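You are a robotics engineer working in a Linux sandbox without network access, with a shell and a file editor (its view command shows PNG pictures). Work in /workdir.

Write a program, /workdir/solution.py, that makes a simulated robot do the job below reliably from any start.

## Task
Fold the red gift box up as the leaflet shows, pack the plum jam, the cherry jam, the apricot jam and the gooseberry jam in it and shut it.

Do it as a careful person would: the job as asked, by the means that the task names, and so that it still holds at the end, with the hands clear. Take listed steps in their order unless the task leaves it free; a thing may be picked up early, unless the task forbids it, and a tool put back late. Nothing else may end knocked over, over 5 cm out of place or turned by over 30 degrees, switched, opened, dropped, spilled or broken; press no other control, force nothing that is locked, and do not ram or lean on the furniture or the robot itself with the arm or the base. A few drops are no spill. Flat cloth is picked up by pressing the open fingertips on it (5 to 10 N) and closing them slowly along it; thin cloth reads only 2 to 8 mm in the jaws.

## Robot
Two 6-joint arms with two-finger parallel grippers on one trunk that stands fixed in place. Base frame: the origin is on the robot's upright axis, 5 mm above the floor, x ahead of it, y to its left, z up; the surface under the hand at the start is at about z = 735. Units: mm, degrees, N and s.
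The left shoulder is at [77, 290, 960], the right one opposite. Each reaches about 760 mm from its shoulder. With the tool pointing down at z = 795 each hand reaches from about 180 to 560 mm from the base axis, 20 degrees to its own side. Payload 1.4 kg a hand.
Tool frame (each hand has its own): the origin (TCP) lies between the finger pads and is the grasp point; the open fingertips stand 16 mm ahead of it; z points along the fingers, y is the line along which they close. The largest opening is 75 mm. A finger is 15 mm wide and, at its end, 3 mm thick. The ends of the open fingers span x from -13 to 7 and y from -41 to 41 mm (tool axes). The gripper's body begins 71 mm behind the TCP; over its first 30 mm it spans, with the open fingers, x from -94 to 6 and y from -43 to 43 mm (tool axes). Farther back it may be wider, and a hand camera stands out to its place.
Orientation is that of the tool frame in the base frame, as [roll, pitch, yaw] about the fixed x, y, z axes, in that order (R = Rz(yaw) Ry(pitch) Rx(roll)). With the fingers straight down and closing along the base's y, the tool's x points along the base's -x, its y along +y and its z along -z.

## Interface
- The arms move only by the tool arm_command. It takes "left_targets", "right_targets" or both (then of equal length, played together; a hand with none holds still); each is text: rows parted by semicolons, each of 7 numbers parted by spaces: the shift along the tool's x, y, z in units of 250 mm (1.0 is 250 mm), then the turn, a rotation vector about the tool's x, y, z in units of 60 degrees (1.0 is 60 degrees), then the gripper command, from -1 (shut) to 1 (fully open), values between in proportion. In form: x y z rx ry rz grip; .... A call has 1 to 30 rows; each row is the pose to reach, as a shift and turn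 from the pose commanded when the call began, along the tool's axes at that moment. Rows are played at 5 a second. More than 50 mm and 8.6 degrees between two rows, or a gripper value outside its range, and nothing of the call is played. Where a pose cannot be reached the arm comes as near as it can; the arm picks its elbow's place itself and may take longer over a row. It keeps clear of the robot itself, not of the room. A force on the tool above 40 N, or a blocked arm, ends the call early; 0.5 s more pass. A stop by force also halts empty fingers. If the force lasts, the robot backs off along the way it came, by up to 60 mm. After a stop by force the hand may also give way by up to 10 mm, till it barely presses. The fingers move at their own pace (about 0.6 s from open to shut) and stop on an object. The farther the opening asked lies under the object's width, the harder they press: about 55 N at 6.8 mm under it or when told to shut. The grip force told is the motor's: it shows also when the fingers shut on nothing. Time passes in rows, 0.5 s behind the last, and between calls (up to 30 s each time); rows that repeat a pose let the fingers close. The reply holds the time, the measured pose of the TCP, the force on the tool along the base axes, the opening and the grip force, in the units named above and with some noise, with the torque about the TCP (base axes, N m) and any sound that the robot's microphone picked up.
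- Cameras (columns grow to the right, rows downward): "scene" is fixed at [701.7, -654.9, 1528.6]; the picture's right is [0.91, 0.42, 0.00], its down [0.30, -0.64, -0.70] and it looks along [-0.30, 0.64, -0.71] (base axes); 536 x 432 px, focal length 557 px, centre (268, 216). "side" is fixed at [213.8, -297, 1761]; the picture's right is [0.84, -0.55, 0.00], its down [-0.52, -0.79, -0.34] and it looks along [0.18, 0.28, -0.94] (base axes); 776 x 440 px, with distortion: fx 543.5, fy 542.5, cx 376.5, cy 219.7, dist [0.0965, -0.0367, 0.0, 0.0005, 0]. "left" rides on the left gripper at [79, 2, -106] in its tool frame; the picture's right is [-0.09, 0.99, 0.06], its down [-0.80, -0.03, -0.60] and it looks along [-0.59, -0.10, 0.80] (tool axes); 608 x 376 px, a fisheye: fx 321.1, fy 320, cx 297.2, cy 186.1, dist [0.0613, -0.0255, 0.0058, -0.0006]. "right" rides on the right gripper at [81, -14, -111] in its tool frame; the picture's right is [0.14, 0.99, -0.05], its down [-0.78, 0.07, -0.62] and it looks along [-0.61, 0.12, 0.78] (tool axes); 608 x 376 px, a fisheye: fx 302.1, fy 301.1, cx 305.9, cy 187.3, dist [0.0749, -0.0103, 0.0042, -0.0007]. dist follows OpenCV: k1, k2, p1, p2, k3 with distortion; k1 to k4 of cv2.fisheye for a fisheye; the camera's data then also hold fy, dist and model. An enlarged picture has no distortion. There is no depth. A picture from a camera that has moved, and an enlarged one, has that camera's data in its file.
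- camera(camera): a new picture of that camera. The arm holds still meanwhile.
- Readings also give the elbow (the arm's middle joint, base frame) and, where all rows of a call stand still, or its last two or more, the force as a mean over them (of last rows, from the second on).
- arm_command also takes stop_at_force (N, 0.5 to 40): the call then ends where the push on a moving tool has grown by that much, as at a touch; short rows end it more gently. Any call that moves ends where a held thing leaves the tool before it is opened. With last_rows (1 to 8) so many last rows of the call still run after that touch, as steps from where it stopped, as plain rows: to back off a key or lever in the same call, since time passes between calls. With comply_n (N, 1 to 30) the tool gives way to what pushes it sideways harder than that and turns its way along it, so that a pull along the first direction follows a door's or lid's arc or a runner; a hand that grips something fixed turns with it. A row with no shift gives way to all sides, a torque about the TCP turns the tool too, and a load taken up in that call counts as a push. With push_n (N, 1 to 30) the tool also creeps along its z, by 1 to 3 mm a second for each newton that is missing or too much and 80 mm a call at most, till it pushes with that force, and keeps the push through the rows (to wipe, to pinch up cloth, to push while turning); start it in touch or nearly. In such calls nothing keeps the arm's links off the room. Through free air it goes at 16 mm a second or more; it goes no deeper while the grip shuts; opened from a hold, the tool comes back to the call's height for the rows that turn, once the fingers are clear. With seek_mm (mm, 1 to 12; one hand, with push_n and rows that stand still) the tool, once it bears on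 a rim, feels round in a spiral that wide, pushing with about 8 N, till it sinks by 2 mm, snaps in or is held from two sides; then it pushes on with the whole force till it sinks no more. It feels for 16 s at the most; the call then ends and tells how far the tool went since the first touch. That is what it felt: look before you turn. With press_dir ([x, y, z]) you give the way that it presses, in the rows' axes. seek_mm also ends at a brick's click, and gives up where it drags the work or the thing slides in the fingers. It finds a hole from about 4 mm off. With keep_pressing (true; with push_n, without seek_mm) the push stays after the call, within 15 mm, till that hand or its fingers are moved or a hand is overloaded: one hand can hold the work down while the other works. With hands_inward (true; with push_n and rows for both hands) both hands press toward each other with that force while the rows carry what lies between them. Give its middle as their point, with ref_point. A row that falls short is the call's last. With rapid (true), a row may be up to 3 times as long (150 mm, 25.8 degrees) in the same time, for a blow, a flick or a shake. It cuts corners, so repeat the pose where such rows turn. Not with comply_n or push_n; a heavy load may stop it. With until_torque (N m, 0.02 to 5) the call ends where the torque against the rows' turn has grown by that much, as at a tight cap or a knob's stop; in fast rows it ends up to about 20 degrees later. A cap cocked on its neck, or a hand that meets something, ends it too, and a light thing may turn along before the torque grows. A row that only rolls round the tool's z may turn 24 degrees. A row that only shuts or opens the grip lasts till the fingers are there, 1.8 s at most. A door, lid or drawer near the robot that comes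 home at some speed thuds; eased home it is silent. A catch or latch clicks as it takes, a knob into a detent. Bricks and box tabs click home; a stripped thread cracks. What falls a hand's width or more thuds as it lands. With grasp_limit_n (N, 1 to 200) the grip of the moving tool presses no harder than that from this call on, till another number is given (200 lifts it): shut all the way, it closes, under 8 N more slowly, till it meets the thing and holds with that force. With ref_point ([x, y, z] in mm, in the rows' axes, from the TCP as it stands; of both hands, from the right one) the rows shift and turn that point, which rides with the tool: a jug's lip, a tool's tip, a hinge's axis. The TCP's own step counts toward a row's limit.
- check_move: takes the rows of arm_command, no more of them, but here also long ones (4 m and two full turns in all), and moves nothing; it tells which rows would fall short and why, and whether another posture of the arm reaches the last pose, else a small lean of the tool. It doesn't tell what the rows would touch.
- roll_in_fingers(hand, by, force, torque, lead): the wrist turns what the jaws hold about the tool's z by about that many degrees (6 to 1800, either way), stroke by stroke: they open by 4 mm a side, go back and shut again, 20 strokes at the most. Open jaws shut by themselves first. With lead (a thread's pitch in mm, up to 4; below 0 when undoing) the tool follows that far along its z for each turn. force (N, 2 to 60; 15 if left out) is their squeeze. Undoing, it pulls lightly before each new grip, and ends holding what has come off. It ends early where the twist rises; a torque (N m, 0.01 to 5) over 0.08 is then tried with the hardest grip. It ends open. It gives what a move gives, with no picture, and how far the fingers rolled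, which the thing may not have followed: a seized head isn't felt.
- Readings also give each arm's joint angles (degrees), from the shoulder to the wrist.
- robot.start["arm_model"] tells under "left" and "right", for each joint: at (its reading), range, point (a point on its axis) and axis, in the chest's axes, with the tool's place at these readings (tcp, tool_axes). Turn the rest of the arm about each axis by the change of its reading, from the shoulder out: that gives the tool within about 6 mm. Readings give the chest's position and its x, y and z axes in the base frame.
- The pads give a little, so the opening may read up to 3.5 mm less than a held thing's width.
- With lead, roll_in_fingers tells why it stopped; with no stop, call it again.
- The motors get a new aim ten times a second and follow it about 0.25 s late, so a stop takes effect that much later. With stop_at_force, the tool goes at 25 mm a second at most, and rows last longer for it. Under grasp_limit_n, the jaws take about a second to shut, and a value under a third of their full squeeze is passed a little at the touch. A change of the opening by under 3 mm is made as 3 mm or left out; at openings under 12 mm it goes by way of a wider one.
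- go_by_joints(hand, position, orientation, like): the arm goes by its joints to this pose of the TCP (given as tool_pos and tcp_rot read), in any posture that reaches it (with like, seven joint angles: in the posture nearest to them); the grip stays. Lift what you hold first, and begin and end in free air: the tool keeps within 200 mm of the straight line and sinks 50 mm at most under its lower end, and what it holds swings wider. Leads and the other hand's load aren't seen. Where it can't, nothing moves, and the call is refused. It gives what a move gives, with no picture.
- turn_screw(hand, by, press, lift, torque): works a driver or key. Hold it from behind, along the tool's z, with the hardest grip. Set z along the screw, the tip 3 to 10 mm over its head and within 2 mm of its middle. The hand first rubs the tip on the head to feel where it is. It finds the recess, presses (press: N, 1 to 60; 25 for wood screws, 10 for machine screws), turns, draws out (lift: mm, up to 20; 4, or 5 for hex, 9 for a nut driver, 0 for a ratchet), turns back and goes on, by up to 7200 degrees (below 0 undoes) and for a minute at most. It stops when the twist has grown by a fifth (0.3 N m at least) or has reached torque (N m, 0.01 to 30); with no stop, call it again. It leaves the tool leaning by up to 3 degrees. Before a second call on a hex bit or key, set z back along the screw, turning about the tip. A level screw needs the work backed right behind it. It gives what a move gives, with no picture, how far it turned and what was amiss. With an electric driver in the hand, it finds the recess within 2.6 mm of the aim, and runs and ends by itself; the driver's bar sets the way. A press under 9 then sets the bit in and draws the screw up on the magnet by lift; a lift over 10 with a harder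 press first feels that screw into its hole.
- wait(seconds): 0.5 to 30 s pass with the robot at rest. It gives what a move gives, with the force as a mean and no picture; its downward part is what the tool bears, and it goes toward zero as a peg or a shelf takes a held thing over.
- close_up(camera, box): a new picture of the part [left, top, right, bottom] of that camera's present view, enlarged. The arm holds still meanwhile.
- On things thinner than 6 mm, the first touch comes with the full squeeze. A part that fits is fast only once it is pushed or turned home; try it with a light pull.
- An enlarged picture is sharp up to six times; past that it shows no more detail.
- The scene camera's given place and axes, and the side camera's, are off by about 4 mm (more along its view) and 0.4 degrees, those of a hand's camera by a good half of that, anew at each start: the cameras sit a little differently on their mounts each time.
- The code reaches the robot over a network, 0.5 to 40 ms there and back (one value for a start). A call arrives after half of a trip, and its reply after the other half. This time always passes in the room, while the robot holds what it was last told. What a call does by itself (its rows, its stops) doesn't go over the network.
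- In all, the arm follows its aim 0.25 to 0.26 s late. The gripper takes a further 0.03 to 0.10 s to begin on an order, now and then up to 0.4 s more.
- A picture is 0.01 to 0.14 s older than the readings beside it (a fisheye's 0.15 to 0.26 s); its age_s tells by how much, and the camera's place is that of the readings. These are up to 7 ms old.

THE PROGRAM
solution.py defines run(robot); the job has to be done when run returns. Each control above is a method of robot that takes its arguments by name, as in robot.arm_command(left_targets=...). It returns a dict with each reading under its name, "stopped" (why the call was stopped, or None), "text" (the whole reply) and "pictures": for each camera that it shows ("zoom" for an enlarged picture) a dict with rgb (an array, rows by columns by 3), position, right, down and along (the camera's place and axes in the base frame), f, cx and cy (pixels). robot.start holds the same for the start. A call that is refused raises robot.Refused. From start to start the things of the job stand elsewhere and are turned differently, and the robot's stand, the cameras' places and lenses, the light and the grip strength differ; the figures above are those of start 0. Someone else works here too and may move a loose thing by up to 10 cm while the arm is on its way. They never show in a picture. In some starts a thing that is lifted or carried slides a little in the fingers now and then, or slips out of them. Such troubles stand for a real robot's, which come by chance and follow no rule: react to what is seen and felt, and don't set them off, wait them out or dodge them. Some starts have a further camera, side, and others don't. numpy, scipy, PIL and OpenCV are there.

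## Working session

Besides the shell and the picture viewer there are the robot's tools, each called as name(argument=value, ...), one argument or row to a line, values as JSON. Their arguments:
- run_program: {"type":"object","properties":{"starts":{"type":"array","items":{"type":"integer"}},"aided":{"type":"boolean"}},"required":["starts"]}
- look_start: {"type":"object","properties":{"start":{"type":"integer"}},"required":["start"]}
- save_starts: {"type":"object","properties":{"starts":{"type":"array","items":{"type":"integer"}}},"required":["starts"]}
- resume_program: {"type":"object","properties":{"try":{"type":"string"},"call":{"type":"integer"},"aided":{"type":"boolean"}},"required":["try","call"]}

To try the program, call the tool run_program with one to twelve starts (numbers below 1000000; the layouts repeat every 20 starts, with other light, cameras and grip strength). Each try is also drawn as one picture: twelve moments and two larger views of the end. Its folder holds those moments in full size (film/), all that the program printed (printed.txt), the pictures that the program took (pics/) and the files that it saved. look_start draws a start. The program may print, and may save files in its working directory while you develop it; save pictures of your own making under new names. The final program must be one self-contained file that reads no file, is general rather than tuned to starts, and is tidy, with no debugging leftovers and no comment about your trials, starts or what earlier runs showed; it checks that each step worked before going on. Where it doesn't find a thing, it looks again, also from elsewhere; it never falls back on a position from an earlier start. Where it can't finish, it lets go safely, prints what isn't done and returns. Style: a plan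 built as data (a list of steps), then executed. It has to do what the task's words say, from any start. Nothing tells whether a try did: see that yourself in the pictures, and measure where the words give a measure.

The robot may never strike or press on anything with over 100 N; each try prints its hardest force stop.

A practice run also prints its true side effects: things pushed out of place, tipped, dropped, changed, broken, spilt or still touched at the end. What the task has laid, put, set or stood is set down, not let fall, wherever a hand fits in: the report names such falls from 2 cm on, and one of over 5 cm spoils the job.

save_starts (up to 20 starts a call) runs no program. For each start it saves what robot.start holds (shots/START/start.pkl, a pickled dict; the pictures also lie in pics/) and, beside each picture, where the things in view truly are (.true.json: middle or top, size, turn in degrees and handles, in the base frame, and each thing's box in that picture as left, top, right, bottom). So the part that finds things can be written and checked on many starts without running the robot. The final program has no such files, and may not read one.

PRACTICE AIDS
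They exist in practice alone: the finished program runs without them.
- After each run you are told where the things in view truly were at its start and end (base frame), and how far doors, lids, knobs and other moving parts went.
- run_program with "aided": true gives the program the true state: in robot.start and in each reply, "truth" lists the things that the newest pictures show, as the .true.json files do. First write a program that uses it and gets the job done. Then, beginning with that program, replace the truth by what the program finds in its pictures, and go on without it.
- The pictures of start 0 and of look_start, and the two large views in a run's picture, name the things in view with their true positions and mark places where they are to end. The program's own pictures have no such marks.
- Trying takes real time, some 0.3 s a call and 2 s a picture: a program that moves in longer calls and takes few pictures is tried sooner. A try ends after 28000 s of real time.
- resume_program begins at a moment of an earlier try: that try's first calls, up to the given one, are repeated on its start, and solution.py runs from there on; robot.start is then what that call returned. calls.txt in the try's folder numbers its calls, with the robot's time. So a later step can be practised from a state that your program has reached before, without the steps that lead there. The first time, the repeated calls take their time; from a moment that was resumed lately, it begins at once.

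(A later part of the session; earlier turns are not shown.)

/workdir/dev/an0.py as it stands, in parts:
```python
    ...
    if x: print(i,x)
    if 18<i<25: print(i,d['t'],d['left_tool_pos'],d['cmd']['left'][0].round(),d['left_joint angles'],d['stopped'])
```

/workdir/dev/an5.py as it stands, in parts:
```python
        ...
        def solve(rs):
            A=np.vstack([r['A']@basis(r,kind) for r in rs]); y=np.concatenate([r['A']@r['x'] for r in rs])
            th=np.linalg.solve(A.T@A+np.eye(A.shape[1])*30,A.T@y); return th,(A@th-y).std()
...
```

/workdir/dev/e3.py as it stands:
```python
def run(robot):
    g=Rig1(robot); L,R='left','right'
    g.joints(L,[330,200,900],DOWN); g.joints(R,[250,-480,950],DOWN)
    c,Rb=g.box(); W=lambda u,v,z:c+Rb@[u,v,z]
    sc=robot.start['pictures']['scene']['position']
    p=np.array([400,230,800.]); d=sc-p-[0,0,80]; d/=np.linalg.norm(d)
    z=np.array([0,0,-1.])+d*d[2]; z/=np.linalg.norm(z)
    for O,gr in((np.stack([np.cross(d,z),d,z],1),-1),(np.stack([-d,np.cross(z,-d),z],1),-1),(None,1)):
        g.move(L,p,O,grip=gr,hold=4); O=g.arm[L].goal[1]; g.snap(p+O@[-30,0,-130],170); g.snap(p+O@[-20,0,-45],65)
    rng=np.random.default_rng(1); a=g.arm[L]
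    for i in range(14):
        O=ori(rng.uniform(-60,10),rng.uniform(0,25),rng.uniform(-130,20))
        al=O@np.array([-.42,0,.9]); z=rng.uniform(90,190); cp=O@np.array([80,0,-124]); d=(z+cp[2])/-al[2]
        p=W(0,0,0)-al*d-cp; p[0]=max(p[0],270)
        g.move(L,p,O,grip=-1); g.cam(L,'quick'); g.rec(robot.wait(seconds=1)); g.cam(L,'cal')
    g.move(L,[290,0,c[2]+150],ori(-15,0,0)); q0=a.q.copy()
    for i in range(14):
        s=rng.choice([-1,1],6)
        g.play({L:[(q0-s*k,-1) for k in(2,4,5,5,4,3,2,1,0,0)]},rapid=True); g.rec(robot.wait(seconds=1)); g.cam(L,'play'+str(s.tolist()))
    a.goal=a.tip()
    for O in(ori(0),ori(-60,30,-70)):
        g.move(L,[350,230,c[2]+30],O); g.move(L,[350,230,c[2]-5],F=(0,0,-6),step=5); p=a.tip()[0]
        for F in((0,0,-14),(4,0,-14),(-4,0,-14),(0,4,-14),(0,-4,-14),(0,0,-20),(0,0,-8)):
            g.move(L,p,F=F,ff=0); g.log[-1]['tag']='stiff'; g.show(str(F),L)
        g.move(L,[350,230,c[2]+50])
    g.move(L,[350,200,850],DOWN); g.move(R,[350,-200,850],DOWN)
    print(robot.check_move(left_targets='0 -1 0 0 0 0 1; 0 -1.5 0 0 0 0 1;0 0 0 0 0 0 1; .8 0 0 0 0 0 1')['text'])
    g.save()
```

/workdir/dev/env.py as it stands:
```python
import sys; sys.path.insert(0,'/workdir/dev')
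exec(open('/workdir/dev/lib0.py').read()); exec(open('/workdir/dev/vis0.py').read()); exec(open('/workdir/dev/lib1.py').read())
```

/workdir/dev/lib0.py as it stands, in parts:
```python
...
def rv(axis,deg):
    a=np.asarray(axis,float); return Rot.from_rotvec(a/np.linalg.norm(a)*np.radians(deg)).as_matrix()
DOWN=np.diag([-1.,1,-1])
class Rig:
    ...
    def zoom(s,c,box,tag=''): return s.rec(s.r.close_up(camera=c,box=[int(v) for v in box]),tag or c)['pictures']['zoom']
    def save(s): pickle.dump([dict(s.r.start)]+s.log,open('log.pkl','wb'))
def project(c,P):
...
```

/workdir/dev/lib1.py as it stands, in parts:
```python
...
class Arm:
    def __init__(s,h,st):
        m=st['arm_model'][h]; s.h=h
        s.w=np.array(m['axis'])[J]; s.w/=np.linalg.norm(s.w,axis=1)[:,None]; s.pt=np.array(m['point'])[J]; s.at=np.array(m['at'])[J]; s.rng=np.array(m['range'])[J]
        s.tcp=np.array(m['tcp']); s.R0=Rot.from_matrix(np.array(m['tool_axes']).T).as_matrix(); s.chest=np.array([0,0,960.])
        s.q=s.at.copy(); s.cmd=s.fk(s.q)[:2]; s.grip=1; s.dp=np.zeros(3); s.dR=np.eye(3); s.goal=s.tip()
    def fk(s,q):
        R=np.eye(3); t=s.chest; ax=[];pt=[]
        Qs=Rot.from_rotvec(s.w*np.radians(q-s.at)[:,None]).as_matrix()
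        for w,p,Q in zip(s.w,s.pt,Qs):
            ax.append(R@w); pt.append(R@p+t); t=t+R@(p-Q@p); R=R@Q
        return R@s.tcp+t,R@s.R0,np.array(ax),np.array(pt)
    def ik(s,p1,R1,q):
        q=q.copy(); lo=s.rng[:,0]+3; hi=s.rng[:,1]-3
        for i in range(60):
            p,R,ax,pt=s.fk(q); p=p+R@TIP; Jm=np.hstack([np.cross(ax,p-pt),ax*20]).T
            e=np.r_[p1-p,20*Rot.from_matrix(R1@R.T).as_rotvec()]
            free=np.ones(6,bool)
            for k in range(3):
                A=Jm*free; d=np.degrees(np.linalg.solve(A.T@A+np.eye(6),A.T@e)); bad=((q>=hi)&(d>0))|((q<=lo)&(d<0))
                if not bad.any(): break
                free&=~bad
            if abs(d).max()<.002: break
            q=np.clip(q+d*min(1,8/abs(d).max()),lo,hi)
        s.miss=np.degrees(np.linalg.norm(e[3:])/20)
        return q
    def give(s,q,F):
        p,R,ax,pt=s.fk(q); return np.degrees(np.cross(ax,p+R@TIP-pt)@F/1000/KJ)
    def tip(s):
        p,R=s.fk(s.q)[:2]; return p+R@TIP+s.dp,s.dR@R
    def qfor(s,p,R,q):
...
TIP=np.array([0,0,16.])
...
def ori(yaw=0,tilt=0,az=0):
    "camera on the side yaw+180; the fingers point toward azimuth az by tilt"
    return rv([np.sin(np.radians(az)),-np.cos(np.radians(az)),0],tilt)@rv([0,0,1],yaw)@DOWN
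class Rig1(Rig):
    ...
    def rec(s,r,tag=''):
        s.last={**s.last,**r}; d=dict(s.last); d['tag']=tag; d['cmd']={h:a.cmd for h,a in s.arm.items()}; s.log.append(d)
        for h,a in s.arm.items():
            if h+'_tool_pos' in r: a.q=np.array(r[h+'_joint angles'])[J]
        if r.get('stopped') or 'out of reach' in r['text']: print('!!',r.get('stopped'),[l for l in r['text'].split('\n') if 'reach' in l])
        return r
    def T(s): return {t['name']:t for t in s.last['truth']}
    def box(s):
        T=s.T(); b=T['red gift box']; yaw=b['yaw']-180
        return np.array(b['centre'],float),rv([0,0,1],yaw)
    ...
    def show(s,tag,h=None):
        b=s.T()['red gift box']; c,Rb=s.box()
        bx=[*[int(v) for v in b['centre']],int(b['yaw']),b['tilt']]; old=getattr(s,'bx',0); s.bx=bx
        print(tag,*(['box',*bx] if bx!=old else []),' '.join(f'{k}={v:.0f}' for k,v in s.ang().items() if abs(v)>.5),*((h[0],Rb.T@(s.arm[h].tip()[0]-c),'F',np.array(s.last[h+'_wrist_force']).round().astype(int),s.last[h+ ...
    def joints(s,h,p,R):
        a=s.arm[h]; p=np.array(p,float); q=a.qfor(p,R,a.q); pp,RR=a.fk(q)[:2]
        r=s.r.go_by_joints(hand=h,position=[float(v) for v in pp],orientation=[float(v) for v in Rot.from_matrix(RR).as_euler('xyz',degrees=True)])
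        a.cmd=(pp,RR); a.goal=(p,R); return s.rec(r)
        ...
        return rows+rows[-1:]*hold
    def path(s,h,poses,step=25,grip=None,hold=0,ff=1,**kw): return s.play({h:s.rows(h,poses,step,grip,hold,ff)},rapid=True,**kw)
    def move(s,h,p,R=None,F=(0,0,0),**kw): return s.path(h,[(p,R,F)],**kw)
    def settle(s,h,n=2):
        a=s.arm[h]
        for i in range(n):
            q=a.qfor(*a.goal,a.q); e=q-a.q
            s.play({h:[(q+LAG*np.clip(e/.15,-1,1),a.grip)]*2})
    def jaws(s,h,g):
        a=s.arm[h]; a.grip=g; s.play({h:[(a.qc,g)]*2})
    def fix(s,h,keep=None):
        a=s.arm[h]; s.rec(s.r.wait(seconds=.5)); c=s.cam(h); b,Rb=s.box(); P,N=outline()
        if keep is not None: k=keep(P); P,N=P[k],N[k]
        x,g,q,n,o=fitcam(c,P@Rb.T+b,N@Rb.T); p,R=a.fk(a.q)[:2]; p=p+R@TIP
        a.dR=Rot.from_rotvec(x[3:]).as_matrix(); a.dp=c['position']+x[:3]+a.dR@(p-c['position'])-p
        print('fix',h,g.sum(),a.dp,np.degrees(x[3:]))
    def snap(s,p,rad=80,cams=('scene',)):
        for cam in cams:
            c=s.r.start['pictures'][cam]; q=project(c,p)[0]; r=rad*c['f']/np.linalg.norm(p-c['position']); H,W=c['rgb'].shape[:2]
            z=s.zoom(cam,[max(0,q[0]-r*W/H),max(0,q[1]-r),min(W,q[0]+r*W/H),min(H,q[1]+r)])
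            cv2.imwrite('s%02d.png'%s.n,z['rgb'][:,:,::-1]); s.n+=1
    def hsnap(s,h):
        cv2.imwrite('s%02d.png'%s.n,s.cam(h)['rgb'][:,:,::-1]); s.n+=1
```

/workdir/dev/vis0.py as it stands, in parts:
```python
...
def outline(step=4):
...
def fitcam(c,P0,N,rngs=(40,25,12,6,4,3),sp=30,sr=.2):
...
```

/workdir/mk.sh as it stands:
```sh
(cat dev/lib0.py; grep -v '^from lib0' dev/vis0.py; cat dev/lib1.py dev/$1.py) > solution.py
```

run_program(
  starts=[419],
  aided=true,
)

```text
start 419: the program ran to its end; ended at 163 s after 133 calls; force stops 0; side effects: none; picture: runs/010_start419/film.png
truly, at the start (base frame, mm): red gift box middle [297.0, -62.0, 746.0], turned -179.0 degrees; plum jam middle [498.0, -173.0, 773.0], turned 39.0 degrees; red gift box inside top [297.0, -64.0, 748.0], turned -179.0 degrees; cherry jam middle [522.0, -250.0, 773.0], turned -131.0 degrees; apricot jam middle [538.0, -32.0, 773.0], turned -43.0 degrees; gooseberry jam middle [518.0, -101.0, 773.0], turned -26.0 degrees; red gift box front wall middle [296.0, 40.0, 746.0], turned to -0.0 degrees (shut 90.0, open 0.0); red gift box wall top middle [296.0, 69.0, 746.0], turned to -0.0 degrees (shut 90.0, open 0.0); red gift box inner wall middle [295.0, 97.0, 746.0], turned to -0.0 degrees (shut 90.0, open 0.0); red gift box lid middle [299.0, -262.0, 746.0], turned to 0.0 degrees (shut 90.0, open 0.0); red gift box left lid wing middle [406.0, -264.0, 746.0], turned to 0.0 degrees (shut 90.0, open 0.0); red gift box right front ear middle [179.0, 39.0, 746.0], turned to -0.0 degrees (shut 90.0, open 0.0); red gift box lid flap middle [300.0, -354.0, 746.0], turned to 0.0 degrees (shut 90.0, open 0.0); red gift box back wall middle [298.0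, -165.0, 746.0], turned to -0.0 degrees (shut 90.0, open 0.0); red gift box left back ear middle [415.0, -163.0, 746.0], turned to 0.0 degrees (shut 90.0, open 0.0); red gift box left front ear middle [413.0, 41.0, 746.0], turned to -0.0 degrees (shut 90.0, open 0.0)
truly, at the end (base frame, mm): red gift box middle [297.0, -62.0, 746.0], turned -179.0 degrees; plum jam middle [498.0, -173.0, 773.0], turned 39.0 degrees; red gift box inside top [297.0, -64.0, 748.0], turned -179.0 degrees; cherry jam middle [522.0, -250.0, 773.0], turned -131.0 degrees; apricot jam middle [538.0, -32.0, 773.0], turned -43.0 degrees; gooseberry jam middle [518.0, -101.0, 773.0], turned -26.0 degrees; red gift box back wall middle [298.0, -165.0, 746.0], turned to -0.0 degrees (shut 90.0, open 0.0); red gift box left back ear middle [415.0, -163.0, 746.0], turned to 0.0 degrees (shut 90.0, open 0.0); red gift box lid middle [299.0, -262.0, 746.0], turned to 0.0 degrees (shut 90.0, open 0.0); red gift box left lid wing middle [406.0, -264.0, 746.0], turned to 0.0 degrees (shut 90.0, open 0.0); red gift box inner wall middle [295.0, 97.0, 746.0], turned to -0.0 degrees (shut 90.0, open 0.0); red gift box wall top middle [296.0, 69.0, 746.0], turned to -0.0 degrees (shut 90.0, open 0.0); red gift box left side middle [414.0, -61.0, 746.0], turned to 0.0 degrees (shut 90.0, open 0.0); red gift box lid flap middle [300.0, -354.0, 746.0], turned to 0.0 degrees (shut 90.0, open 0.0); red gift box right lid wing middle [193.0, -266.0, 746.0], turned to 0.0 degrees (shut 90.0, open 0.0); red gift box right back ear middle [181.0, -165.0, 746.0], turned to 0.0 degrees (shut 90.0, open 0.0)
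truly, parts that move: red gift box front wall turns from 90 (shut) to 0 (open) degrees: -0 at the start, -0 to -0 on the way, -0 at the end; red gift box wall top turns from 90 (shut) to 0 (open) degrees: -0 at the start, -0 to -0 on the way, -0 at the end; red gift box inner wall turns from 90 (shut) to 0 (open) degrees: -0 at the start, -0 to -0 on the way, -0 at the end; red gift box lid turns from 90 (shut) to 0 (open) degrees: 0 at the start, 0 to 0 on the way, 0 at the end; red gift box left lid wing turns from 90 (shut) to 0 (open) degrees: 0 at the start, 0 to 0 on the way, 0 at the end; red gift box right front ear turns from 90 (shut) to 0 (open) degrees: -0 at the start, -0 to -0 on the way, -0 at the end; red gift box lid flap turns from 90 (shut) to 0 (open) degrees: 0 at the start, 0 to 0 on the way, 0 at the end; red gift box back wall turns from 90 (shut) to 0 (open) degrees: -0 at the start, -0 to -0 on the way, -0 at the end
(0, 0, -14) box 297 -62 746 -179 0  l [ 53.5 291.9  -3.6] F [ 3  0 14] 
(4, 0, -14)  l [ 54.8 291.8  -3.3] F [-4  0 12] 
(-4, 0, -14)  l [ 49.9 291.6  -3.9] F [ 6 -1 15] 
(0, 4, -14)  l [ 54.  293.8  -3.7] F [ 2 -4 15] 
(0, -4, -14)  l [ 53.2 288.9  -3.1] F [ 3  3 14] 
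(0, 0, -20)  l [ 52.9 292.3  -4.4] F [ 3 -1 20] 
(0, 0, -8)  l [ 53.3 291.3  -3.1] F [2 0 9] 
(0, 0, -14)  l [ 45.2 292.3   3.4] F [ 2  1 14] 
(4, 0, -14)  l [ 46.4 293.3   3.5] F [-2  0 13] 
(-4, 0, -14)  l [ 39.5 293.1   1.4] F [ 4  0 14] 
(0, 4, -14)  l [ 45.5 295.3   3.1] F [ 2 -3 14] 
(0, -4, -14)  l [ 44.9 290.6   3.8] F [ 0  4 15] 
(0, 0, -20)  l [ 43.8 293.1   2.4] F [ 1  0 19] 
(0, 0, -8)  l [ 45.5 292.    3.9] F [ 2  0 11] 
left hand would fall short: row 2, 3, 4 (row 2: the arm would meet the other arm; short by 113.0 mm and 0.0 degrees; no clear posture reaches the last pose from here)
```

```bash
cd /workdir; cat > dev/an8.py <<'E'
from env import *
L=pickle.load(open(f'runs/010_start419/log.pkl','rb')); a=Arm('left',L[0])
Z=[d for d in L if 'times' in d['text']][:6]; ims=[]
for i,d in enumerate(Z):
    c=d['pictures']['zoom']; p,R=a.fk(np.array(d['left_joint angles'])[J])[:2]
    ax=0 if i<2 else 1; big=i%2==0; S=1.6 if big else 4.4
    xs=np.arange(560)/S+((-200 if ax==0 else -175) if big else (-105 if ax==0 else -64)); zs=np.arange(540)/S+(-310 if big else -98)
    X,Zz=np.meshgrid(xs,zs); P=p+X.reshape(-1,1)*R[:,ax]+Zz.reshape(-1,1)*R[:,2]
    q=project(c,P).reshape(X.shape+(2,)).astype(np.float32); im=cv2.remap(c['rgb'],q[...,0],q[...,1],cv2.INTER_CUBIC)
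    im=(255*(im/255.)**.6).astype(np.uint8)[:,:,::-1].copy(); st=50 if big else 10
    for x in range(-300,300,st):
        cv2.putText(im,str(x),(int((x-xs[0])*S)-10,10),0,.35,(0,255,255)); cv2.putText(im,str(x),(0,int((x-zs[0])*S)+3),0,.35,(0,255,255))
        for z in range(-300,50,st): cv2.circle(im,(int((x-xs[0])*S),int((z-zs[0])*S)),1,(0,255,255),-1)
    ims.append(im)
cv2.imwrite('m.png',np.vstack([np.hstack(ims[0::2]),np.hstack(ims[1::2])]))
E
python3 dev/an8.py
```

```text
(no output)
```

View /workdir/m.png

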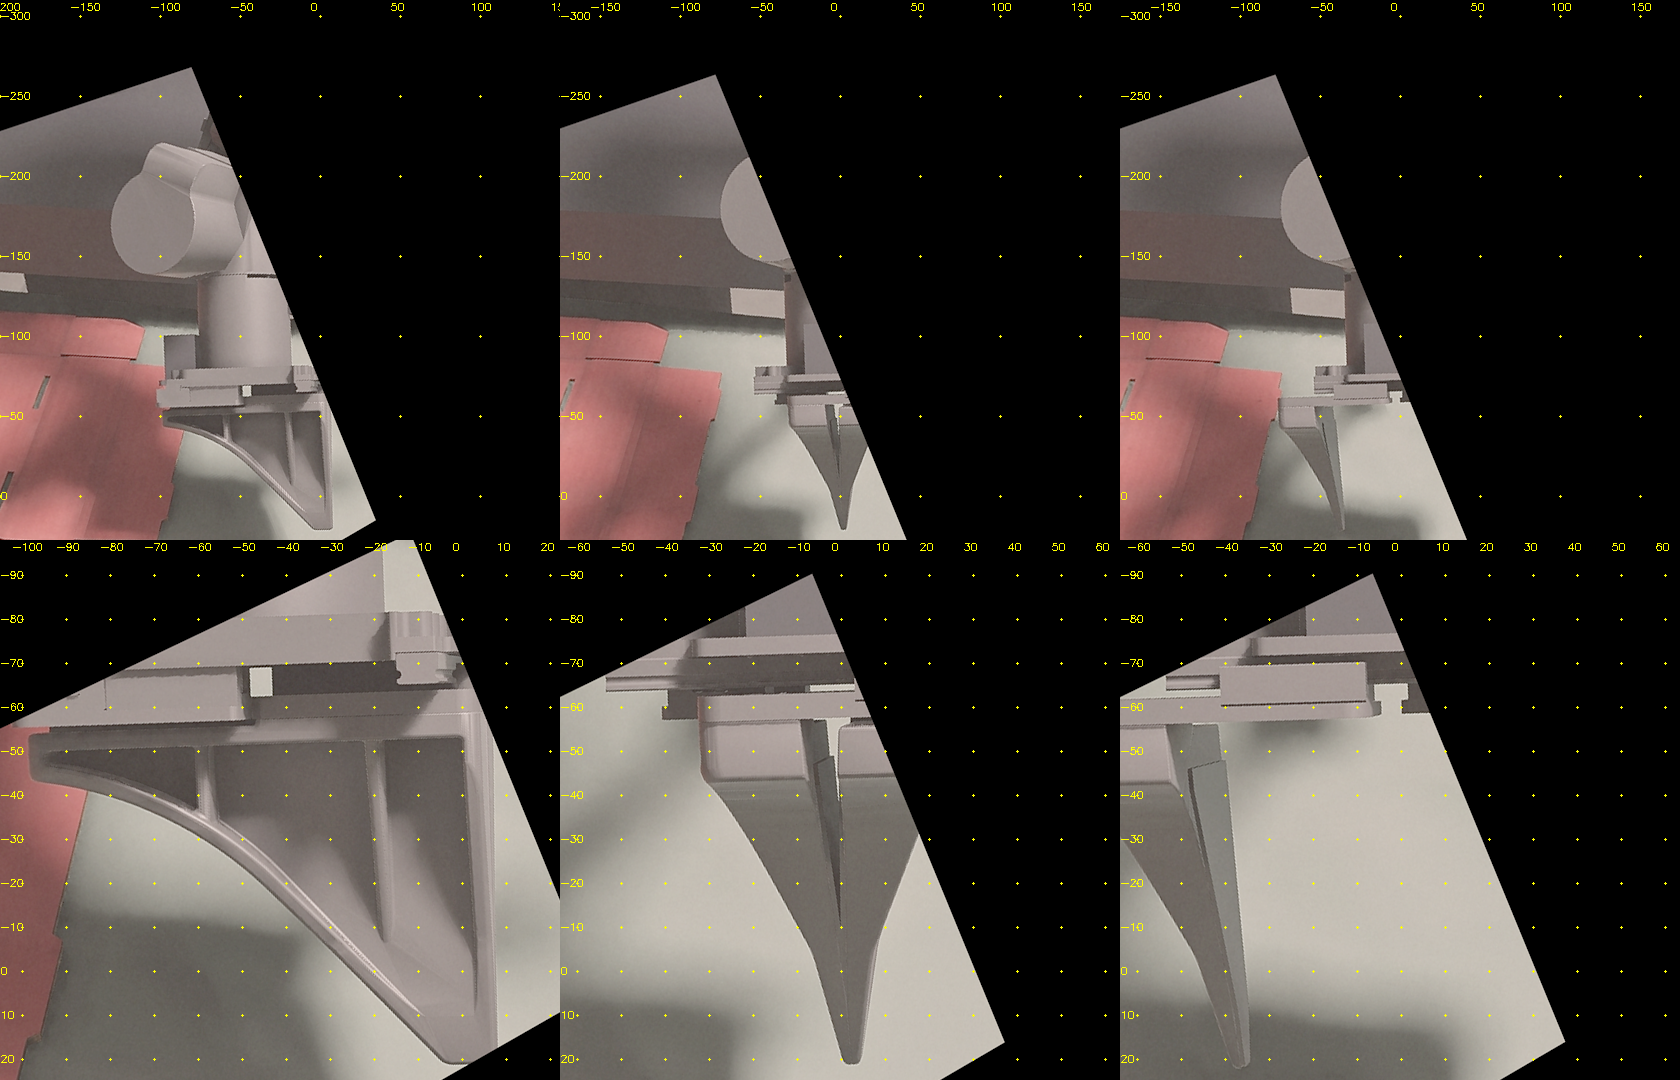

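```bash
cd /workdir; cat > dev/an9.py <<'E'
from env import *
L=pickle.load(open(f'runs/010_start419/log.pkl','rb')); a=Arm('left',L[0])
P,N=outline(); Rb=rv([0,0,1],0.6); P=P@Rb.T+[297,-62.3,746]; N=N@Rb.T; D=[]; prev=None
for d in L[1:]:
    if d['tag'][:3] not in('qui','cal','pla'): continue
    c=d['pictures']['left']; x,g,q,n,o=fitcam(c,P,N)
    qq=np.array(d['left_joint angles'])[J]; p,R,ax,pt=a.fk(qq)
    tw=np.array([np.r_[np.cross(w,c['position']-z),w]*np.pi/180 for w,z in zip(ax,pt)]).T
    e=x[:3]+np.cross(x[3:],p-c['position'])
    if d['tag']=='quick': e0=e; q0=qq; continue
    print(d['tag'].replace(' ',''),g.sum(),'tcp',e,'j',np.linalg.solve(tw,x),*((e-e0,(qq-prev).round().astype(int)) if d['tag']=='cal' and prev is not None else ())); prev=qq
    D.append((d,P[g],q[g],n[g],x))
pickle.dump(D,open('/tmp/D2.pkl','wb'))
E
python3 dev/an9.py
```

```text
cal 161 tcp [ 2.6  9.7 -0.9] j [-0.4  1.3 -2.   3.4  2.1 -2.4]
cal 83 tcp [5.8 9.9 1.6] j [-0.5  1.7 -2.8  4.   1.7 -2.5] [-0.5 -4.1 -1.4] [ 23  18 -17   0  31   8]
cal 114 tcp [ 4.8 10.2 -0.3] j [-0.3  1.4 -2.1  3.   2.1 -2.8] [-2.4  1.3  1.5] [ -4   7 -14  13  -9  13]
cal 155 tcp [ 2.3 10.4 -2.9] j [-0.3  1.2 -1.5  3.3  1.9 -2.6] [1.8 1.2 2.1] [-10 -25  40 -31 -12 -24]
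cal 105 tcp [ 6.6 10.4  1.6] j [-0.7  1.7 -3.1  4.4  1.7 -2.5] [-1.1 -1.6  0.1] [  6  16 -20  13   5  -9]
cal 137 tcp [ 3.9 10.6 -2.7] j [-0.4  1.7 -2.1  3.2  1.9 -2.6] [-2.4  0.2  2.1] [  1  -3 -12  14   7  45]
cal 178 tcp [ 3.1 11.8 -5.6] j [-0.6  1.3 -1.4  3.1  1.6 -2.8] [ 5.1 -6.2 -6.6] [  0  -9  31 -33   2  15]
cal 143 tcp [ 5.2 13.2 -3.9] j [-0.8  1.  -1.   2.9  1.6 -2.8] [ 0.8 -0.4  0.2] [  1  -7  12 -12  -2 -56]
cal 154 tcp [ 1.1  9.7 -3.3] j [-0.   1.3 -1.3  2.9  1.7 -2.6] [-2.6  1.   2.7] [ -1  -2 -18  26   5  32]
cal 97 tcp [ 7.4 13.3 -1.9] j [-1.   1.  -1.2  2.9  1.7 -3. ] [ 1.8 -0.3 -6.6] [  3  16  -1  -9  -7 -38]
cal 178 tcp [ 1.9 11.1 -5. ] j [-0.3  1.2 -1.1  2.8  1.6 -2.8] [ 0.3 -1.  -0. ] [ -1 -10  11  -8   7  41]
cal 140 tcp [ 1.4  9.9 -3.1] j [ 0.   1.3 -1.7  3.1  2.1 -2.5] [-3.3  2.5  2.1] [ -3   4 -19  22  -6  12]
cal 98 tcp [ 5.9 11.7 -1.6] j [-1.   1.3 -1.2  2.7  1.2 -2.9] [2.4 0.3 4.5] [  5 -11  14  -8  11 -46]
cal 125 tcp [ 3.6 10.6 -2.1] j [-0.5  1.2 -1.9  3.6  1.8 -2.7] [-0.9 -3.3 -6.5] [-11  17  -5  -6 -27  -5]
play[-1,1,1,1,1,1] 110 tcp [2.  8.2 1.1] j [ 0.1  1.5 -2.6  3.5  2.  -2.3]
play[-1,-1,1,-1,1,-1] 102 tcp [ 1.3  9.1 -0.6] j [ 0.1  1.3 -1.7  2.9  2.1 -2.3]
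play[1,1,-1,1,-1,1] 101 tcp [ 3.6 11.2 -0.4] j [-0.3  0.9 -1.2  2.4  2.2 -2.5]
play[1,-1,-1,-1,1,1] 86 tcp [ 3.7 10.9 -0.6] j [-0.4  1.3 -1.6  2.7  1.9 -2.6]
play[1,1,1,1,1,-1] 107 tcp [ 3.5 10.1  0.9] j [-0.4  1.4 -2.4  3.4  1.9 -2.3]
play[-1,-1,-1,1,1,-1] 93 tcp [ 1.9  8.6 -0.6] j [ 0.1  1.3 -1.7  2.7  2.  -2.3]
play[1,1,1,-1,-1,1] 108 tcp [ 2.7 11.1 -0.1] j [-0.1  0.9 -1.3  2.7  2.4 -2.3]
play[-1,1,1,1,-1,1] 103 tcp [ 1.7  9.6 -0.4] j [ 0.1  1.  -1.4  2.6  2.4 -2.4]
play[-1,1,-1,-1,1,1] 105 tcp [2.7 7.7 2.6] j [-0.1  2.2 -3.8  4.5  1.7 -2.4]
play[1,-1,1,1,-1,-1] 95 tcp [ 2.5 11.9 -2.6] j [-0.1  0.3  0.2  1.2  2.6 -2.3]
play[1,1,-1,-1,-1,-1] 109 tcp [3.6 9.  2.5] j [-0.2  2.  -3.5  4.3  2.2 -2. ]
play[1,-1,-1,1,1,-1] 79 tcp [ 4.  10.5 -0.7] j [-0.4  1.2 -1.6  2.6  1.9 -2.6]
play[1,-1,1,-1,1,-1] 97 tcp [3.7 9.6 0.8] j [-0.4  1.9 -3.   3.9  1.9 -2.2]
play[1,-1,1,-1,-1,1] 100 tcp [ 3.1 11.1 -0.6] j [-0.2  1.1 -1.5  2.7  2.3 -2.3]
```

```bash
cd /workdir; sed -i 's/s.rec(s.r.wait(seconds=.5))/s.rec(s.r.wait(seconds=1))/; s/grip=None,hold=0,ff=1,\*\*kw/grip=None,hold=2,ff=1,**kw/' dev/lib1.py
cat > dev/e2.py <<'E'
def run(robot):
    g=Rig1(robot); L,R='left','right'
    g.joints(L,[330,200,900],DOWN); g.joints(R,[330,-150,900],DOWN)
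    c,Rb=g.box(); W=lambda u,v,z:g.box()[0]+g.box()[1]@[u,v,z]
    g.move(R,W(30,-130,110),Rb@ori(70,20,90),grip=1); g.fix(R)
    g.move(R,W(30,-115,15),Rb@ori(90,25,90)); g.move(R,W(30,-115,0),F=(0,0,-15),step=4); g.show('hold',R)
    O=Rb@rv([0,1,0],10)@ori(-90,20,-90); o=np.array([O[:,1]*38.5]).ravel(); o=-o if o[0]>0 else o
    g.path(L,[(W(80,130,110),O)],grip=1); g.fix(L)
    v=50
    g.move(L,W(150,v,12)+o); g.settle(L,1); g.show('set',L)
    g.move(L,W(150,v,-1.5)+o,F=(0,0,-3),step=3); g.show('down',L)
    g.move(L,W(144,v,-1.5)+o,F=Rb@(-4,0,-1),step=3); g.show('push',L); g.hsnap(L); g.snap(W(140,v,10),30)
    for z in(3,8,14,20):
        g.move(L,W(91.5+np.sqrt(52.5**2-z*z),v,z)+o,F=Rb@(-4,0,1),step=2); g.show(f'up{z}',L)
        if z in(8,20): g.hsnap(L)
    g.move(L,W(152,v,20)+o,step=3); g.show('off',L)
    g.move(L,W(152,v,2)+o,step=5); g.show('low',L)
    g.save()
E
sh mk.sh e2
```

```text
(no output)
```

run_program(
  starts=[0],
  aided=true,
)

```text
start 0: the program ran to its end; ended at 36 s after 24 calls; force stops 0; side effects: jam box lid is still touched; picture: runs/011_start0/film.png
truly, at the start (base frame, mm): red gift box middle [324.0, 86.0, 736.0], turned 172.0 degrees; plum jam middle [549.0, 5.0, 762.0], turned -7.0 degrees; red gift box inside top [324.0, 85.0, 738.0], turned 172.0 degrees; cherry jam middle [508.0, -134.0, 762.0], turned -163.0 degrees; apricot jam middle [525.0, -67.0, 762.0], turned -78.0 degrees; gooseberry jam middle [574.0, 80.0, 762.0], turned -99.0 degrees; red gift box front wall middle [339.0, 187.0, 736.0], turned to -0.0 degrees (shut 90.0, open 0.0); red gift box wall top middle [343.0, 216.0, 736.0], turned to -0.0 degrees (shut 90.0, open 0.0); red gift box right side middle [208.0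, 103.0, 736.0], turned to 0.0 degrees (shut 90.0, open 0.0); red gift box right front ear middle [223.0, 205.0, 736.0], turned to -0.0 degrees (shut 90.0, open 0.0); red gift box inner wall middle [347.0, 244.0, 736.0], turned to -0.0 degrees (shut 90.0, open 0.0); red gift box left side middle [440.0, 69.0, 736.0], turned to 0.0 degrees (shut 90.0, open 0.0); red gift box back wall middle [309.0, -15.0, 736.0], turned to -0.0 degrees (shut 90.0, open 0.0); red gift box left front ear middle [455.0, 170.0, 736.0], turned to -0.0 degrees (shut 90.0, open 0.0); red gift box right back ear middle [193.0, 3.0, 736.0], turned to 0.0 degrees (shut 90.0, open 0.0); red gift box left back ear middle [425.0, -32.0, 736.0], turned to 0.0 degrees (shut 90.0, open 0.0)
truly, at the end (base frame, mm): red gift box middle [311.0, 79.0, 736.0], turned 177.0 degrees; plum jam middle [549.0, 5.0, 762.0], turned -7.0 degrees; red gift box inside top [310.0, 77.0, 738.0], turned 177.0 degrees; cherry jam middle [508.0, -134.0, 762.0], turned -163.0 degrees; apricot jam middle [525.0, -67.0, 762.0], turned -78.0 degrees; gooseberry jam middle [574.0, 80.0, 762.0], turned -99.0 degrees; red gift box back wall middle [306.0, -23.0, 736.0], turned to -0.1 degrees (shut 90.0, open 0.0); red gift box left front ear middle [432.0, 176.0, 736.0], turned to 0.0 degrees (shut 90.0, open 0.0); red gift box left side middle [428.0, 73.0, 736.0], turned to 0.0 degrees (shut 90.0, open 0.0); red gift box lid middle [301.0, -120.0, 736.0], turned to 0.1 degrees (shut 90.0, open 0.0); red gift box left back ear middle [422.0, -28.0, 736.0], turned to 0.2 degrees (shut 90.0, open 0.0); red gift box left lid wing middle [407.0, -128.0, 736.0], turned to 0.3 degrees (shut 90.0, open 0.0); red gift box front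 wall middle [315.0, 181.0, 736.0], turned to 0.0 degrees (shut 90.0, open 0.0); red gift box wall top middle [317.0, 210.0, 736.0], turned to -0.0 degrees (shut 90.0, open 0.0); red gift box right back ear middle [189.0, -17.0, 736.0], turned to 0.2 degrees (shut 90.0, open 0.0); red gift box right lid wing middle [194.0, -118.0, 736.0], turned to 0.1 degrees (shut 90.0, open 0.0)
truly, parts that move: red gift box front wall turns from 90 (shut) to 0 (open) degrees: -0 at the start, -0 to -0 on the way, 0 at the end; red gift box wall top turns from 90 (shut) to 0 (open) degrees: -0 at the start, -0 to -0 on the way, -0 at the end; red gift box right side turns from 90 (shut) to 0 (open) degrees: 0 at the start, 0 to 0 on the way, 0 at the end; red gift box right front ear turns from 90 (shut) to 0 (open) degrees: -0 at the start, -0 to -0 on the way, -0 at the end; red gift box inner wall turns from 90 (shut) to 0 (open) degrees: -0 at the start, -0 to -0 on the way, -0 at the end; red gift box left side turns from 90 (shut) to 0 (open) degrees: 0 at the start, 0 to 0.1 on the way, 0 at the end; red gift box back wall turns from 90 (shut) to 0 (open) degrees: -0 at the start, -0.1 to -0 on the way, -0.1 at the end; red gift box left front ear turns from 90 (shut) to 0 (open) degrees: -0 at the start, -0 to -0 on the way, 0 at the end
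fix right 20 [ 1.7 -4.1 -8.3] [-2.4  0.4  0.5]
hold box 324 86 736 172 0  r [  21.3 -125.3   -2.5] F [-4 -1 22] 74.5
fix left 105 [ 0.7 -5.5 -0.9] [-1.  -0.4 -2.2]
set  l [112.   52.   19.3] F [0 0 1] 75.1
down  l [110.   51.7   5.8] F [-3  2  7] 74.8
push  l [106.1  50.6   7.4] F [5 0 2] 75.1
up3 box 318 83 739 174 1 LID=1 l [101.9  53.6  10.7] F [ 0  1 -2] 75.1
up8 box 311 79 736 177 0  l [90.8 56.  14.8] F [ 7 -1 -2] 75.1
up14 box 310 79 736 177 0  l [73.2 62.3 16. ] F [ 6 -1 -2] 75.1
up20  l [62.4 62.8 24.5] F [ 6 -2 -2] 75.1
off  l [109.7  54.2  29.2] F [-7  2  2] 75.1
low box 311 79 736 177 0  l [113.5  51.8   9. ] F [0 0 2] 75.1
```

```bash
cd /workdir; python3 - <<'E'
s=open('dev/lib1.py').read()
s=s.replace("p=p+R@TIP; Jm","p=p+R@s.pt_; Jm").replace("return p+R@TIP+s.dp","return p+R@s.pt_+s.dp").replace("p+R@TIP-pt","p+R@s.pt_-pt").replace("p=p+R@TIP\n","p=p+R@a.pt_\n")
s=s.replace("s.q=s.at.copy();","s.pt_=TIP; s.q=s.at.copy();")
s=s.replace("    def tip(s)","    def use(s,pt):\n        pt=np.array(pt,float); p,R=s.goal; d=R@(pt-s.pt_); s.goal=(p+d,R); s.dp=s.dp+d-s.dR.T@d; s.pt_=pt\n    def tip(s)")
open('dev/lib1.py','w').write(s)
E
cat > dev/e2.py <<'E'
def run(robot):
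    g=Rig1(robot); L,R='left','right'; a=g.arm[L]
    g.joints(L,[330,200,900],DOWN)
    c,Rb=g.box(); W=lambda u,v,z:g.box()[0]+g.box()[1]@[u,v,z]
    O=lambda t:g.box()[1]@rv([0,1,0],t)@ori(-90,10,-90)
    g.path(L,[(W(60,100,130),O(0))],grip=1); g.fix(L)
    v=10; a.use([0,-38.5,16])
    g.move(L,W(73,v,12),O(2.5)); g.settle(L,1); g.show('set',L)
    g.move(L,W(73,v,1.5),F=(0,0,-14),step=3); g.show('down',L); g.hsnap(L); p=a.tip()[0]
    g.move(L,p,F=(0,0,-14),grip=-1,grasp_limit_n=8,hold=5); g.show('pinch',L); g.hsnap(L)
    for t in(-2,-6,-10,-14,-18):
        g.path(L,[(p,O(t+k),(0,0,-14)) for k in(3,2,1,0)]); g.show(f'roll{t}',L)
        if t in(-6,-18): g.hsnap(L)
    g.jaws(L,1); g.show('open',L); g.hsnap(L)
    g.move(L,p+[0,0,50]); g.show('off',L)
    g.rec(robot.wait(seconds=10)); g.show('wait')
    g.save()
E
sh mk.sh e2
```

```text
(no output)
```

run_program(
  starts=[0],
  aided=true,
)

```text
start 0: the program ran to its end; ended at 38 s after 21 calls; force stops 0; side effects: none; picture: runs/012_start0/film.png
truly, at the start (base frame, mm): red gift box middle [324.0, 86.0, 736.0], turned 172.0 degrees; plum jam middle [549.0, 5.0, 762.0], turned -7.0 degrees; red gift box inside top [324.0, 85.0, 738.0], turned 172.0 degrees; cherry jam middle [508.0, -134.0, 762.0], turned -163.0 degrees; apricot jam middle [525.0, -67.0, 762.0], turned -78.0 degrees; gooseberry jam middle [574.0, 80.0, 762.0], turned -99.0 degrees; red gift box front wall middle [339.0, 187.0, 736.0], turned to -0.0 degrees (shut 90.0, open 0.0); red gift box wall top middle [343.0, 216.0, 736.0], turned to -0.0 degrees (shut 90.0, open 0.0); red gift box right side middle [208.0, 103.0, 736.0], turned to 0.0 degrees (shut 90.0, open 0.0); red gift box right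 front ear middle [223.0, 205.0, 736.0], turned to -0.0 degrees (shut 90.0, open 0.0); red gift box inner wall middle [347.0, 244.0, 736.0], turned to -0.0 degrees (shut 90.0, open 0.0); red gift box left side middle [440.0, 69.0, 736.0], turned to 0.0 degrees (shut 90.0, open 0.0); red gift box back wall middle [309.0, -15.0, 736.0], turned to -0.0 degrees (shut 90.0, open 0.0); red gift box left front ear middle [455.0, 170.0, 736.0], turned to -0.0 degrees (shut 90.0, open 0.0); red gift box right back ear middle [193.0, 3.0, 736.0], turned to 0.0 degrees (shut 90.0, open 0.0); red gift box left back ear middle [425.0, -32.0, 736.0], turned to 0.0 degrees (shut 90.0, open 0.0)
truly, at the end (base frame, mm): red gift box middle [319.0, 89.0, 736.0], turned 173.0 degrees; plum jam middle [549.0, 5.0, 762.0], turned -7.0 degrees; red gift box inside top [318.0, 87.0, 738.0], turned 173.0 degrees; cherry jam middle [508.0, -134.0, 762.0], turned -163.0 degrees; apricot jam middle [525.0, -67.0, 762.0], turned -78.0 degrees; gooseberry jam middle [574.0, 80.0, 762.0], turned -99.0 degrees; red gift box left side middle [435.0, 74.0, 738.0], turned to 3.0 degrees (shut 90.0, open 0.0); red gift box left front ear middle [448.0, 176.0, 738.0], turned to 0.0 degrees (shut 90.0, open 0.0); red gift box left back ear middle [421.0, -27.0, 738.0], turned to 0.0 degrees (shut 90.0, open 0.0); red gift box front wall middle [332.0, 191.0, 736.0], turned to 0.0 degrees (shut 90.0, open 0.0); red gift box wall top middle [336.0, 219.0, 736.0], turned to -0.0 degrees (shut 90.0, open 0.0); red gift box back wall middle [305.0, -12.0, 736.0], turned to 0.0 degrees (shut 90.0, open 0.0); jam board middle [546.0, -39.0, 739.0], turned -108.0 degrees; red gift box inner wall middle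 [339.0, 247.0, 736.0], turned to -0.0 degrees (shut 90.0, open 0.0); red gift box left lid wing middle [398.0, -125.0, 736.0], turned to 0.0 degrees (shut 90.0, open 0.0); red gift box right side middle [202.0, 104.0, 736.0], turned to 0.0 degrees (shut 90.0, open 0.0)
truly, parts that move: red gift box front wall turns from 90 (shut) to 0 (open) degrees: -0 at the start, -0 to -0 on the way, 0 at the end; red gift box wall top turns from 90 (shut) to 0 (open) degrees: -0 at the start, -0 to -0 on the way, -0 at the end; red gift box right side turns from 90 (shut) to 0 (open) degrees: 0 at the start, 0 to 0 on the way, 0 at the end; red gift box right front ear turns from 90 (shut) to 0 (open) degrees: -0 at the start, -0 to -0 on the way, 0 at the end; red gift box inner wall turns from 90 (shut) to 0 (open) degrees: -0 at the start, -0 to -0 on the way, -0 at the end; red gift box left side turns from 90 (shut) to 0 (open) degrees: 0 at the start, 0 to 15.8 on the way, 3 at the end; red gift box back wall turns from 90 (shut) to 0 (open) degrees: -0 at the start, -0 to -0 on the way, 0 at the end; red gift box left front ear turns from 90 (shut) to 0 (open) degrees: -0 at the start, -0 to -0 on the way, 0 at the end
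fix left 81 [ 0.7 -3.3 -3. ] [ 0.   0.6 -2.5]
set box 324 86 736 172 0  l [72.8 12.  13.1] F [-5  3  1] 75.1
down  l [71.8 12.5 -1.7] F [-2 -1 16] 74.5
pinch box 326 86 736 171 0  l [68.9 13.8 -1.3] F [ 1 -2 16] 67.0
roll-2 LS=5 l [67.9 12.1 -0.9] F [ 4 -2 13] 66.7
roll-6 LS=10 l [68.6 12.  -1. ] F [ 3 -2 13] 64.1
roll-10 LS=16 l [67.9 12.2 -1.5] F [ 3 -3 13] 63.5
roll-14 box 327 87 736 171 0 LS=3 l [59.5 12.6 -4.7] F [ 1 -2 11] 36.8
roll-18 box 331 87 736 171 0 LS=3 l [48.1 12.9 -8.9] F [-1 -2 12] 7.2
open LS=3 l [76.4 10.8 -0.3] F [1 0 9] 74.2
off box 319 89 736 173 0 LS=3 l [77.4  8.5 47.9] F [ 0  0 -2] 74.8
wait LS=3
```

```bash
cd /workdir; python3 - <<'E'
import cv2,numpy as np
ims=[cv2.resize(cv2.imread(f'runs/012_start0/s0{i}.png')[90:240,200:480],None,fx=2.2,fy=2.2,interpolation=cv2.INTER_CUBIC) for i in range(3)]
cv2.imwrite('m.png',np.hstack(ims))
E
cat > dev/e2.py <<'E'
def run(robot):
    g=Rig1(robot); L,R='left','right'; a=g.arm[L]
    g.joints(L,[330,200,900],DOWN)
    c,Rb=g.box(); W=lambda u,v,z:g.box()[0]+g.box()[1]@[u,v,z]
    O=lambda t:g.box()[1]@rv([0,1,0],t)@ori(-90,10,-90)
    g.path(L,[(W(60,100,130),O(0))],grip=1); g.fix(L)
    v=10; a.use([0,-38.5,16])
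    g.move(L,W(85,v,12),O(2.5)); g.settle(L,1); g.show('set',L)
    g.move(L,W(85,v,1.5),F=(0,0,-20),step=3); g.show('down',L); p=a.tip()[0]
    g.move(L,p,F=(0,0,-20),grip=-1,grasp_limit_n=16,hold=5); g.show('pinch',L)
    for t in(-2,-6,-10,-14,-18,-22,-26):
        g.path(L,[(p,O(t+k),(0,0,-20)) for k in(3,2,1,0)]); g.show(f'roll{t}',L)
        z=g.zoom(L,[330,110,450,185]); cv2.imwrite(f'z{-t:02d}.png',z['rgb'][:,:,::-1])
        if g.last['left_finger_gap']<45: break
    g.jaws(L,1); g.show('open',L); g.hsnap(L)
    g.move(L,p+[0,0,50]); g.show('off',L)
    g.save()
E
sh mk.sh e2
```

```text
(no output)
```

View /workdir/m.png

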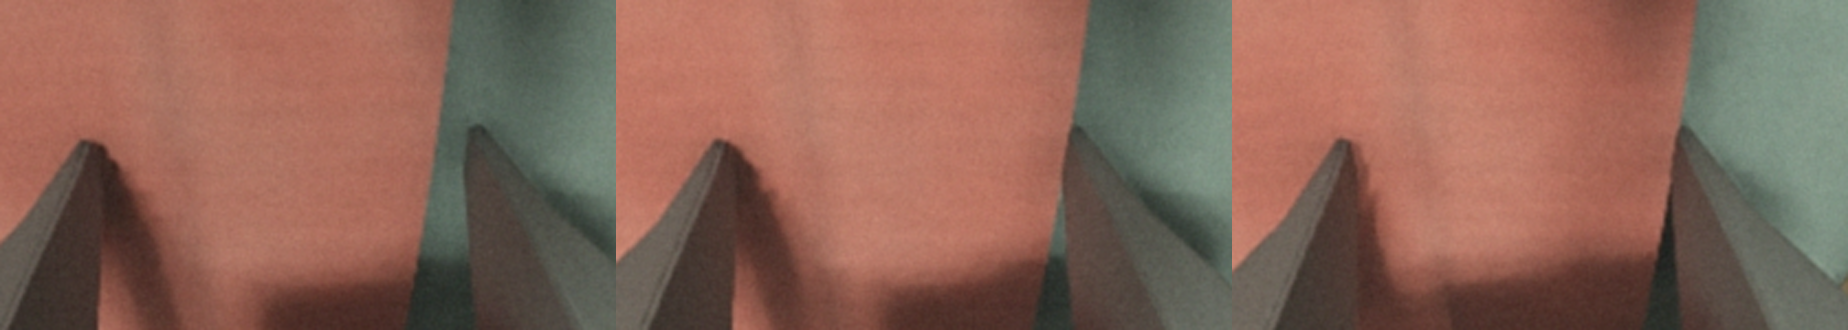

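run_program(
  starts=[0],
  aided=true,
)

```text
start 0: the program ran to its end; ended at 30 s after 23 calls; force stops 0; side effects: none; picture: runs/013_start0/film.png
truly, at the start (base frame, mm): red gift box middle [324.0, 86.0, 736.0], turned 172.0 degrees; plum jam middle [549.0, 5.0, 762.0], turned -7.0 degrees; red gift box inside top [324.0, 85.0, 738.0], turned 172.0 degrees; cherry jam middle [508.0, -134.0, 762.0], turned -163.0 degrees; apricot jam middle [525.0, -67.0, 762.0], turned -78.0 degrees; gooseberry jam middle [574.0, 80.0, 762.0], turned -99.0 degrees; red gift box front wall middle [339.0, 187.0, 736.0], turned to -0.0 degrees (shut 90.0, open 0.0); red gift box wall top middle [343.0, 216.0, 736.0], turned to -0.0 degrees (shut 90.0, open 0.0); red gift box right side middle [208.0, 103.0, 736.0], turned to 0.0 degrees (shut 90.0, open 0.0); red gift box right front ear middle [223.0, 205.0, 736.0], turned to -0.0 degrees (shut 90.0, open 0.0); red gift box inner wall middle [347.0, 244.0, 736.0], turned to -0.0 degrees (shut 90.0, open 0.0); red gift box left side middle [440.0, 69.0, 736.0], turned to 0.0 degrees (shut 90.0, open 0.0); red gift box back wall middle [309.0, -15.0, 736.0], turned to -0.0 degrees (shut 90.0, open 0.0); red gift box left front ear middle [455.0, 170.0, 736.0], turned to -0.0 degrees (shut 90.0, open 0.0); red gift box right back ear middle [193.0, 3.0, 736.0], turned to 0.0 degrees (shut 90.0, open 0.0); red gift box left back ear middle [425.0, -32.0, 736.0], turned to 0.0 degrees (shut 90.0, open 0.0)
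truly, at the end (base frame, mm): red gift box middle [313.0, 90.0, 736.0], turned 174.0 degrees; plum jam middle [549.0, 5.0, 762.0], turned -7.0 degrees; red gift box inside top [313.0, 88.0, 738.0], turned 174.0 degrees; cherry jam middle [508.0, -134.0, 762.0], turned -163.0 degrees; apricot jam middle [525.0, -67.0, 762.0], turned -78.0 degrees; gooseberry jam middle [574.0, 80.0, 762.0], turned -99.0 degrees; red gift box left side middle [430.0, 77.0, 738.0], turned to 4.6 degrees (shut 90.0, open 0.0); red gift box left front ear middle [441.0, 179.0, 738.0], turned to 0.0 degrees (shut 90.0, open 0.0); red gift box left back ear middle [419.0, -24.0, 738.0], turned to 0.0 degrees (shut 90.0, open 0.0); red gift box front wall middle [325.0, 191.0, 736.0], turned to 0.0 degrees (shut 90.0, open 0.0); jam board middle [546.0, -39.0, 739.0], turned -108.0 degrees; red gift box back wall middle [302.0, -12.0, 736.0], turned to -0.0 degrees (shut 90.0, open 0.0); red gift box wall top middle [328.0, 220.0, 736.0], turned to -0.0 degrees (shut 90.0, open 0.0); red gift box inner wall middle [331.0, 248.0, 736.0], turned to 0.0 degrees (shut 90.0, open 0.0); red gift box left lid wing middle [397.0, -123.0, 736.0], turned to 0.0 degrees (shut 90.0, open 0.0); red gift box right side middle [197.0, 102.0, 736.0], turned to 0.0 degrees (shut 90.0, open 0.0)
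truly, parts that move: red gift box front wall turns from 90 (shut) to 0 (open) degrees: -0 at the start, -0 to -0 on the way, 0 at the end; red gift box wall top turns from 90 (shut) to 0 (open) degrees: -0 at the start, -0 to -0 on the way, -0 at the end; red gift box right side turns from 90 (shut) to 0 (open) degrees: 0 at the start, 0 to 0 on the way, 0 at the end; red gift box right front ear turns from 90 (shut) to 0 (open) degrees: -0 at the start, -0 to -0 on the way, -0 at the end; red gift box inner wall turns from 90 (shut) to 0 (open) degrees: -0 at the start, -0 to -0 on the way, 0 at the end; red gift box left side turns from 90 (shut) to 0 (open) degrees: 0 at the start, 0 to 21.5 on the way, 4.6 at the end; red gift box back wall turns from 90 (shut) to 0 (open) degrees: -0 at the start, -0 to -0 on the way, -0 at the end; red gift box left front ear turns from 90 (shut) to 0 (open) degrees: -0 at the start, -0 to -0 on the way, 0 at the end
fix left 80 [ 0.9 -2.3 -2.9] [-0.2  0.7 -2.3]
set box 324 86 736 172 0  l [85.5 11.3 12.8] F [-5  3  1] 75.1
down  l [84.4 12.2 -3.1] F [-1  0 22] 74.8
pinch box 328 86 736 171 0  l [76.5 14.3 -3.1] F [-1 -2 24] 57.1
roll-2 box 329 86 736 171 0 LS=5 l [73.9 12.5 -2. ] F [ 2 -2 20] 52.8
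roll-6 LS=9 l [73.3 12.6 -3.2] F [ 2 -2 19] 52.8
roll-10 LS=13 l [73.5 11.7 -3. ] F [ 2 -2 19] 52.5
roll-14 LS=17 l [73.3 11.4 -3.6] F [ 2 -2 19] 52.2
roll-18 box 329 87 736 171 0 LS=22 l [73.  10.1 -4.3] F [ 2 -2 19] 52.2
roll-22 box 328 86 736 171 0 LS=3 l [70.2 13.4 -8.3] F [ 0 -1 18] 36.5
open box 328 87 736 171 0 LS=3 l [86.9 12.  -2.1] F [ 2 -1 15] 74.2
off box 313 90 736 174 0 LS=5 l [94.6  6.2 46.2] F [-1  0 -3] 75.1
```

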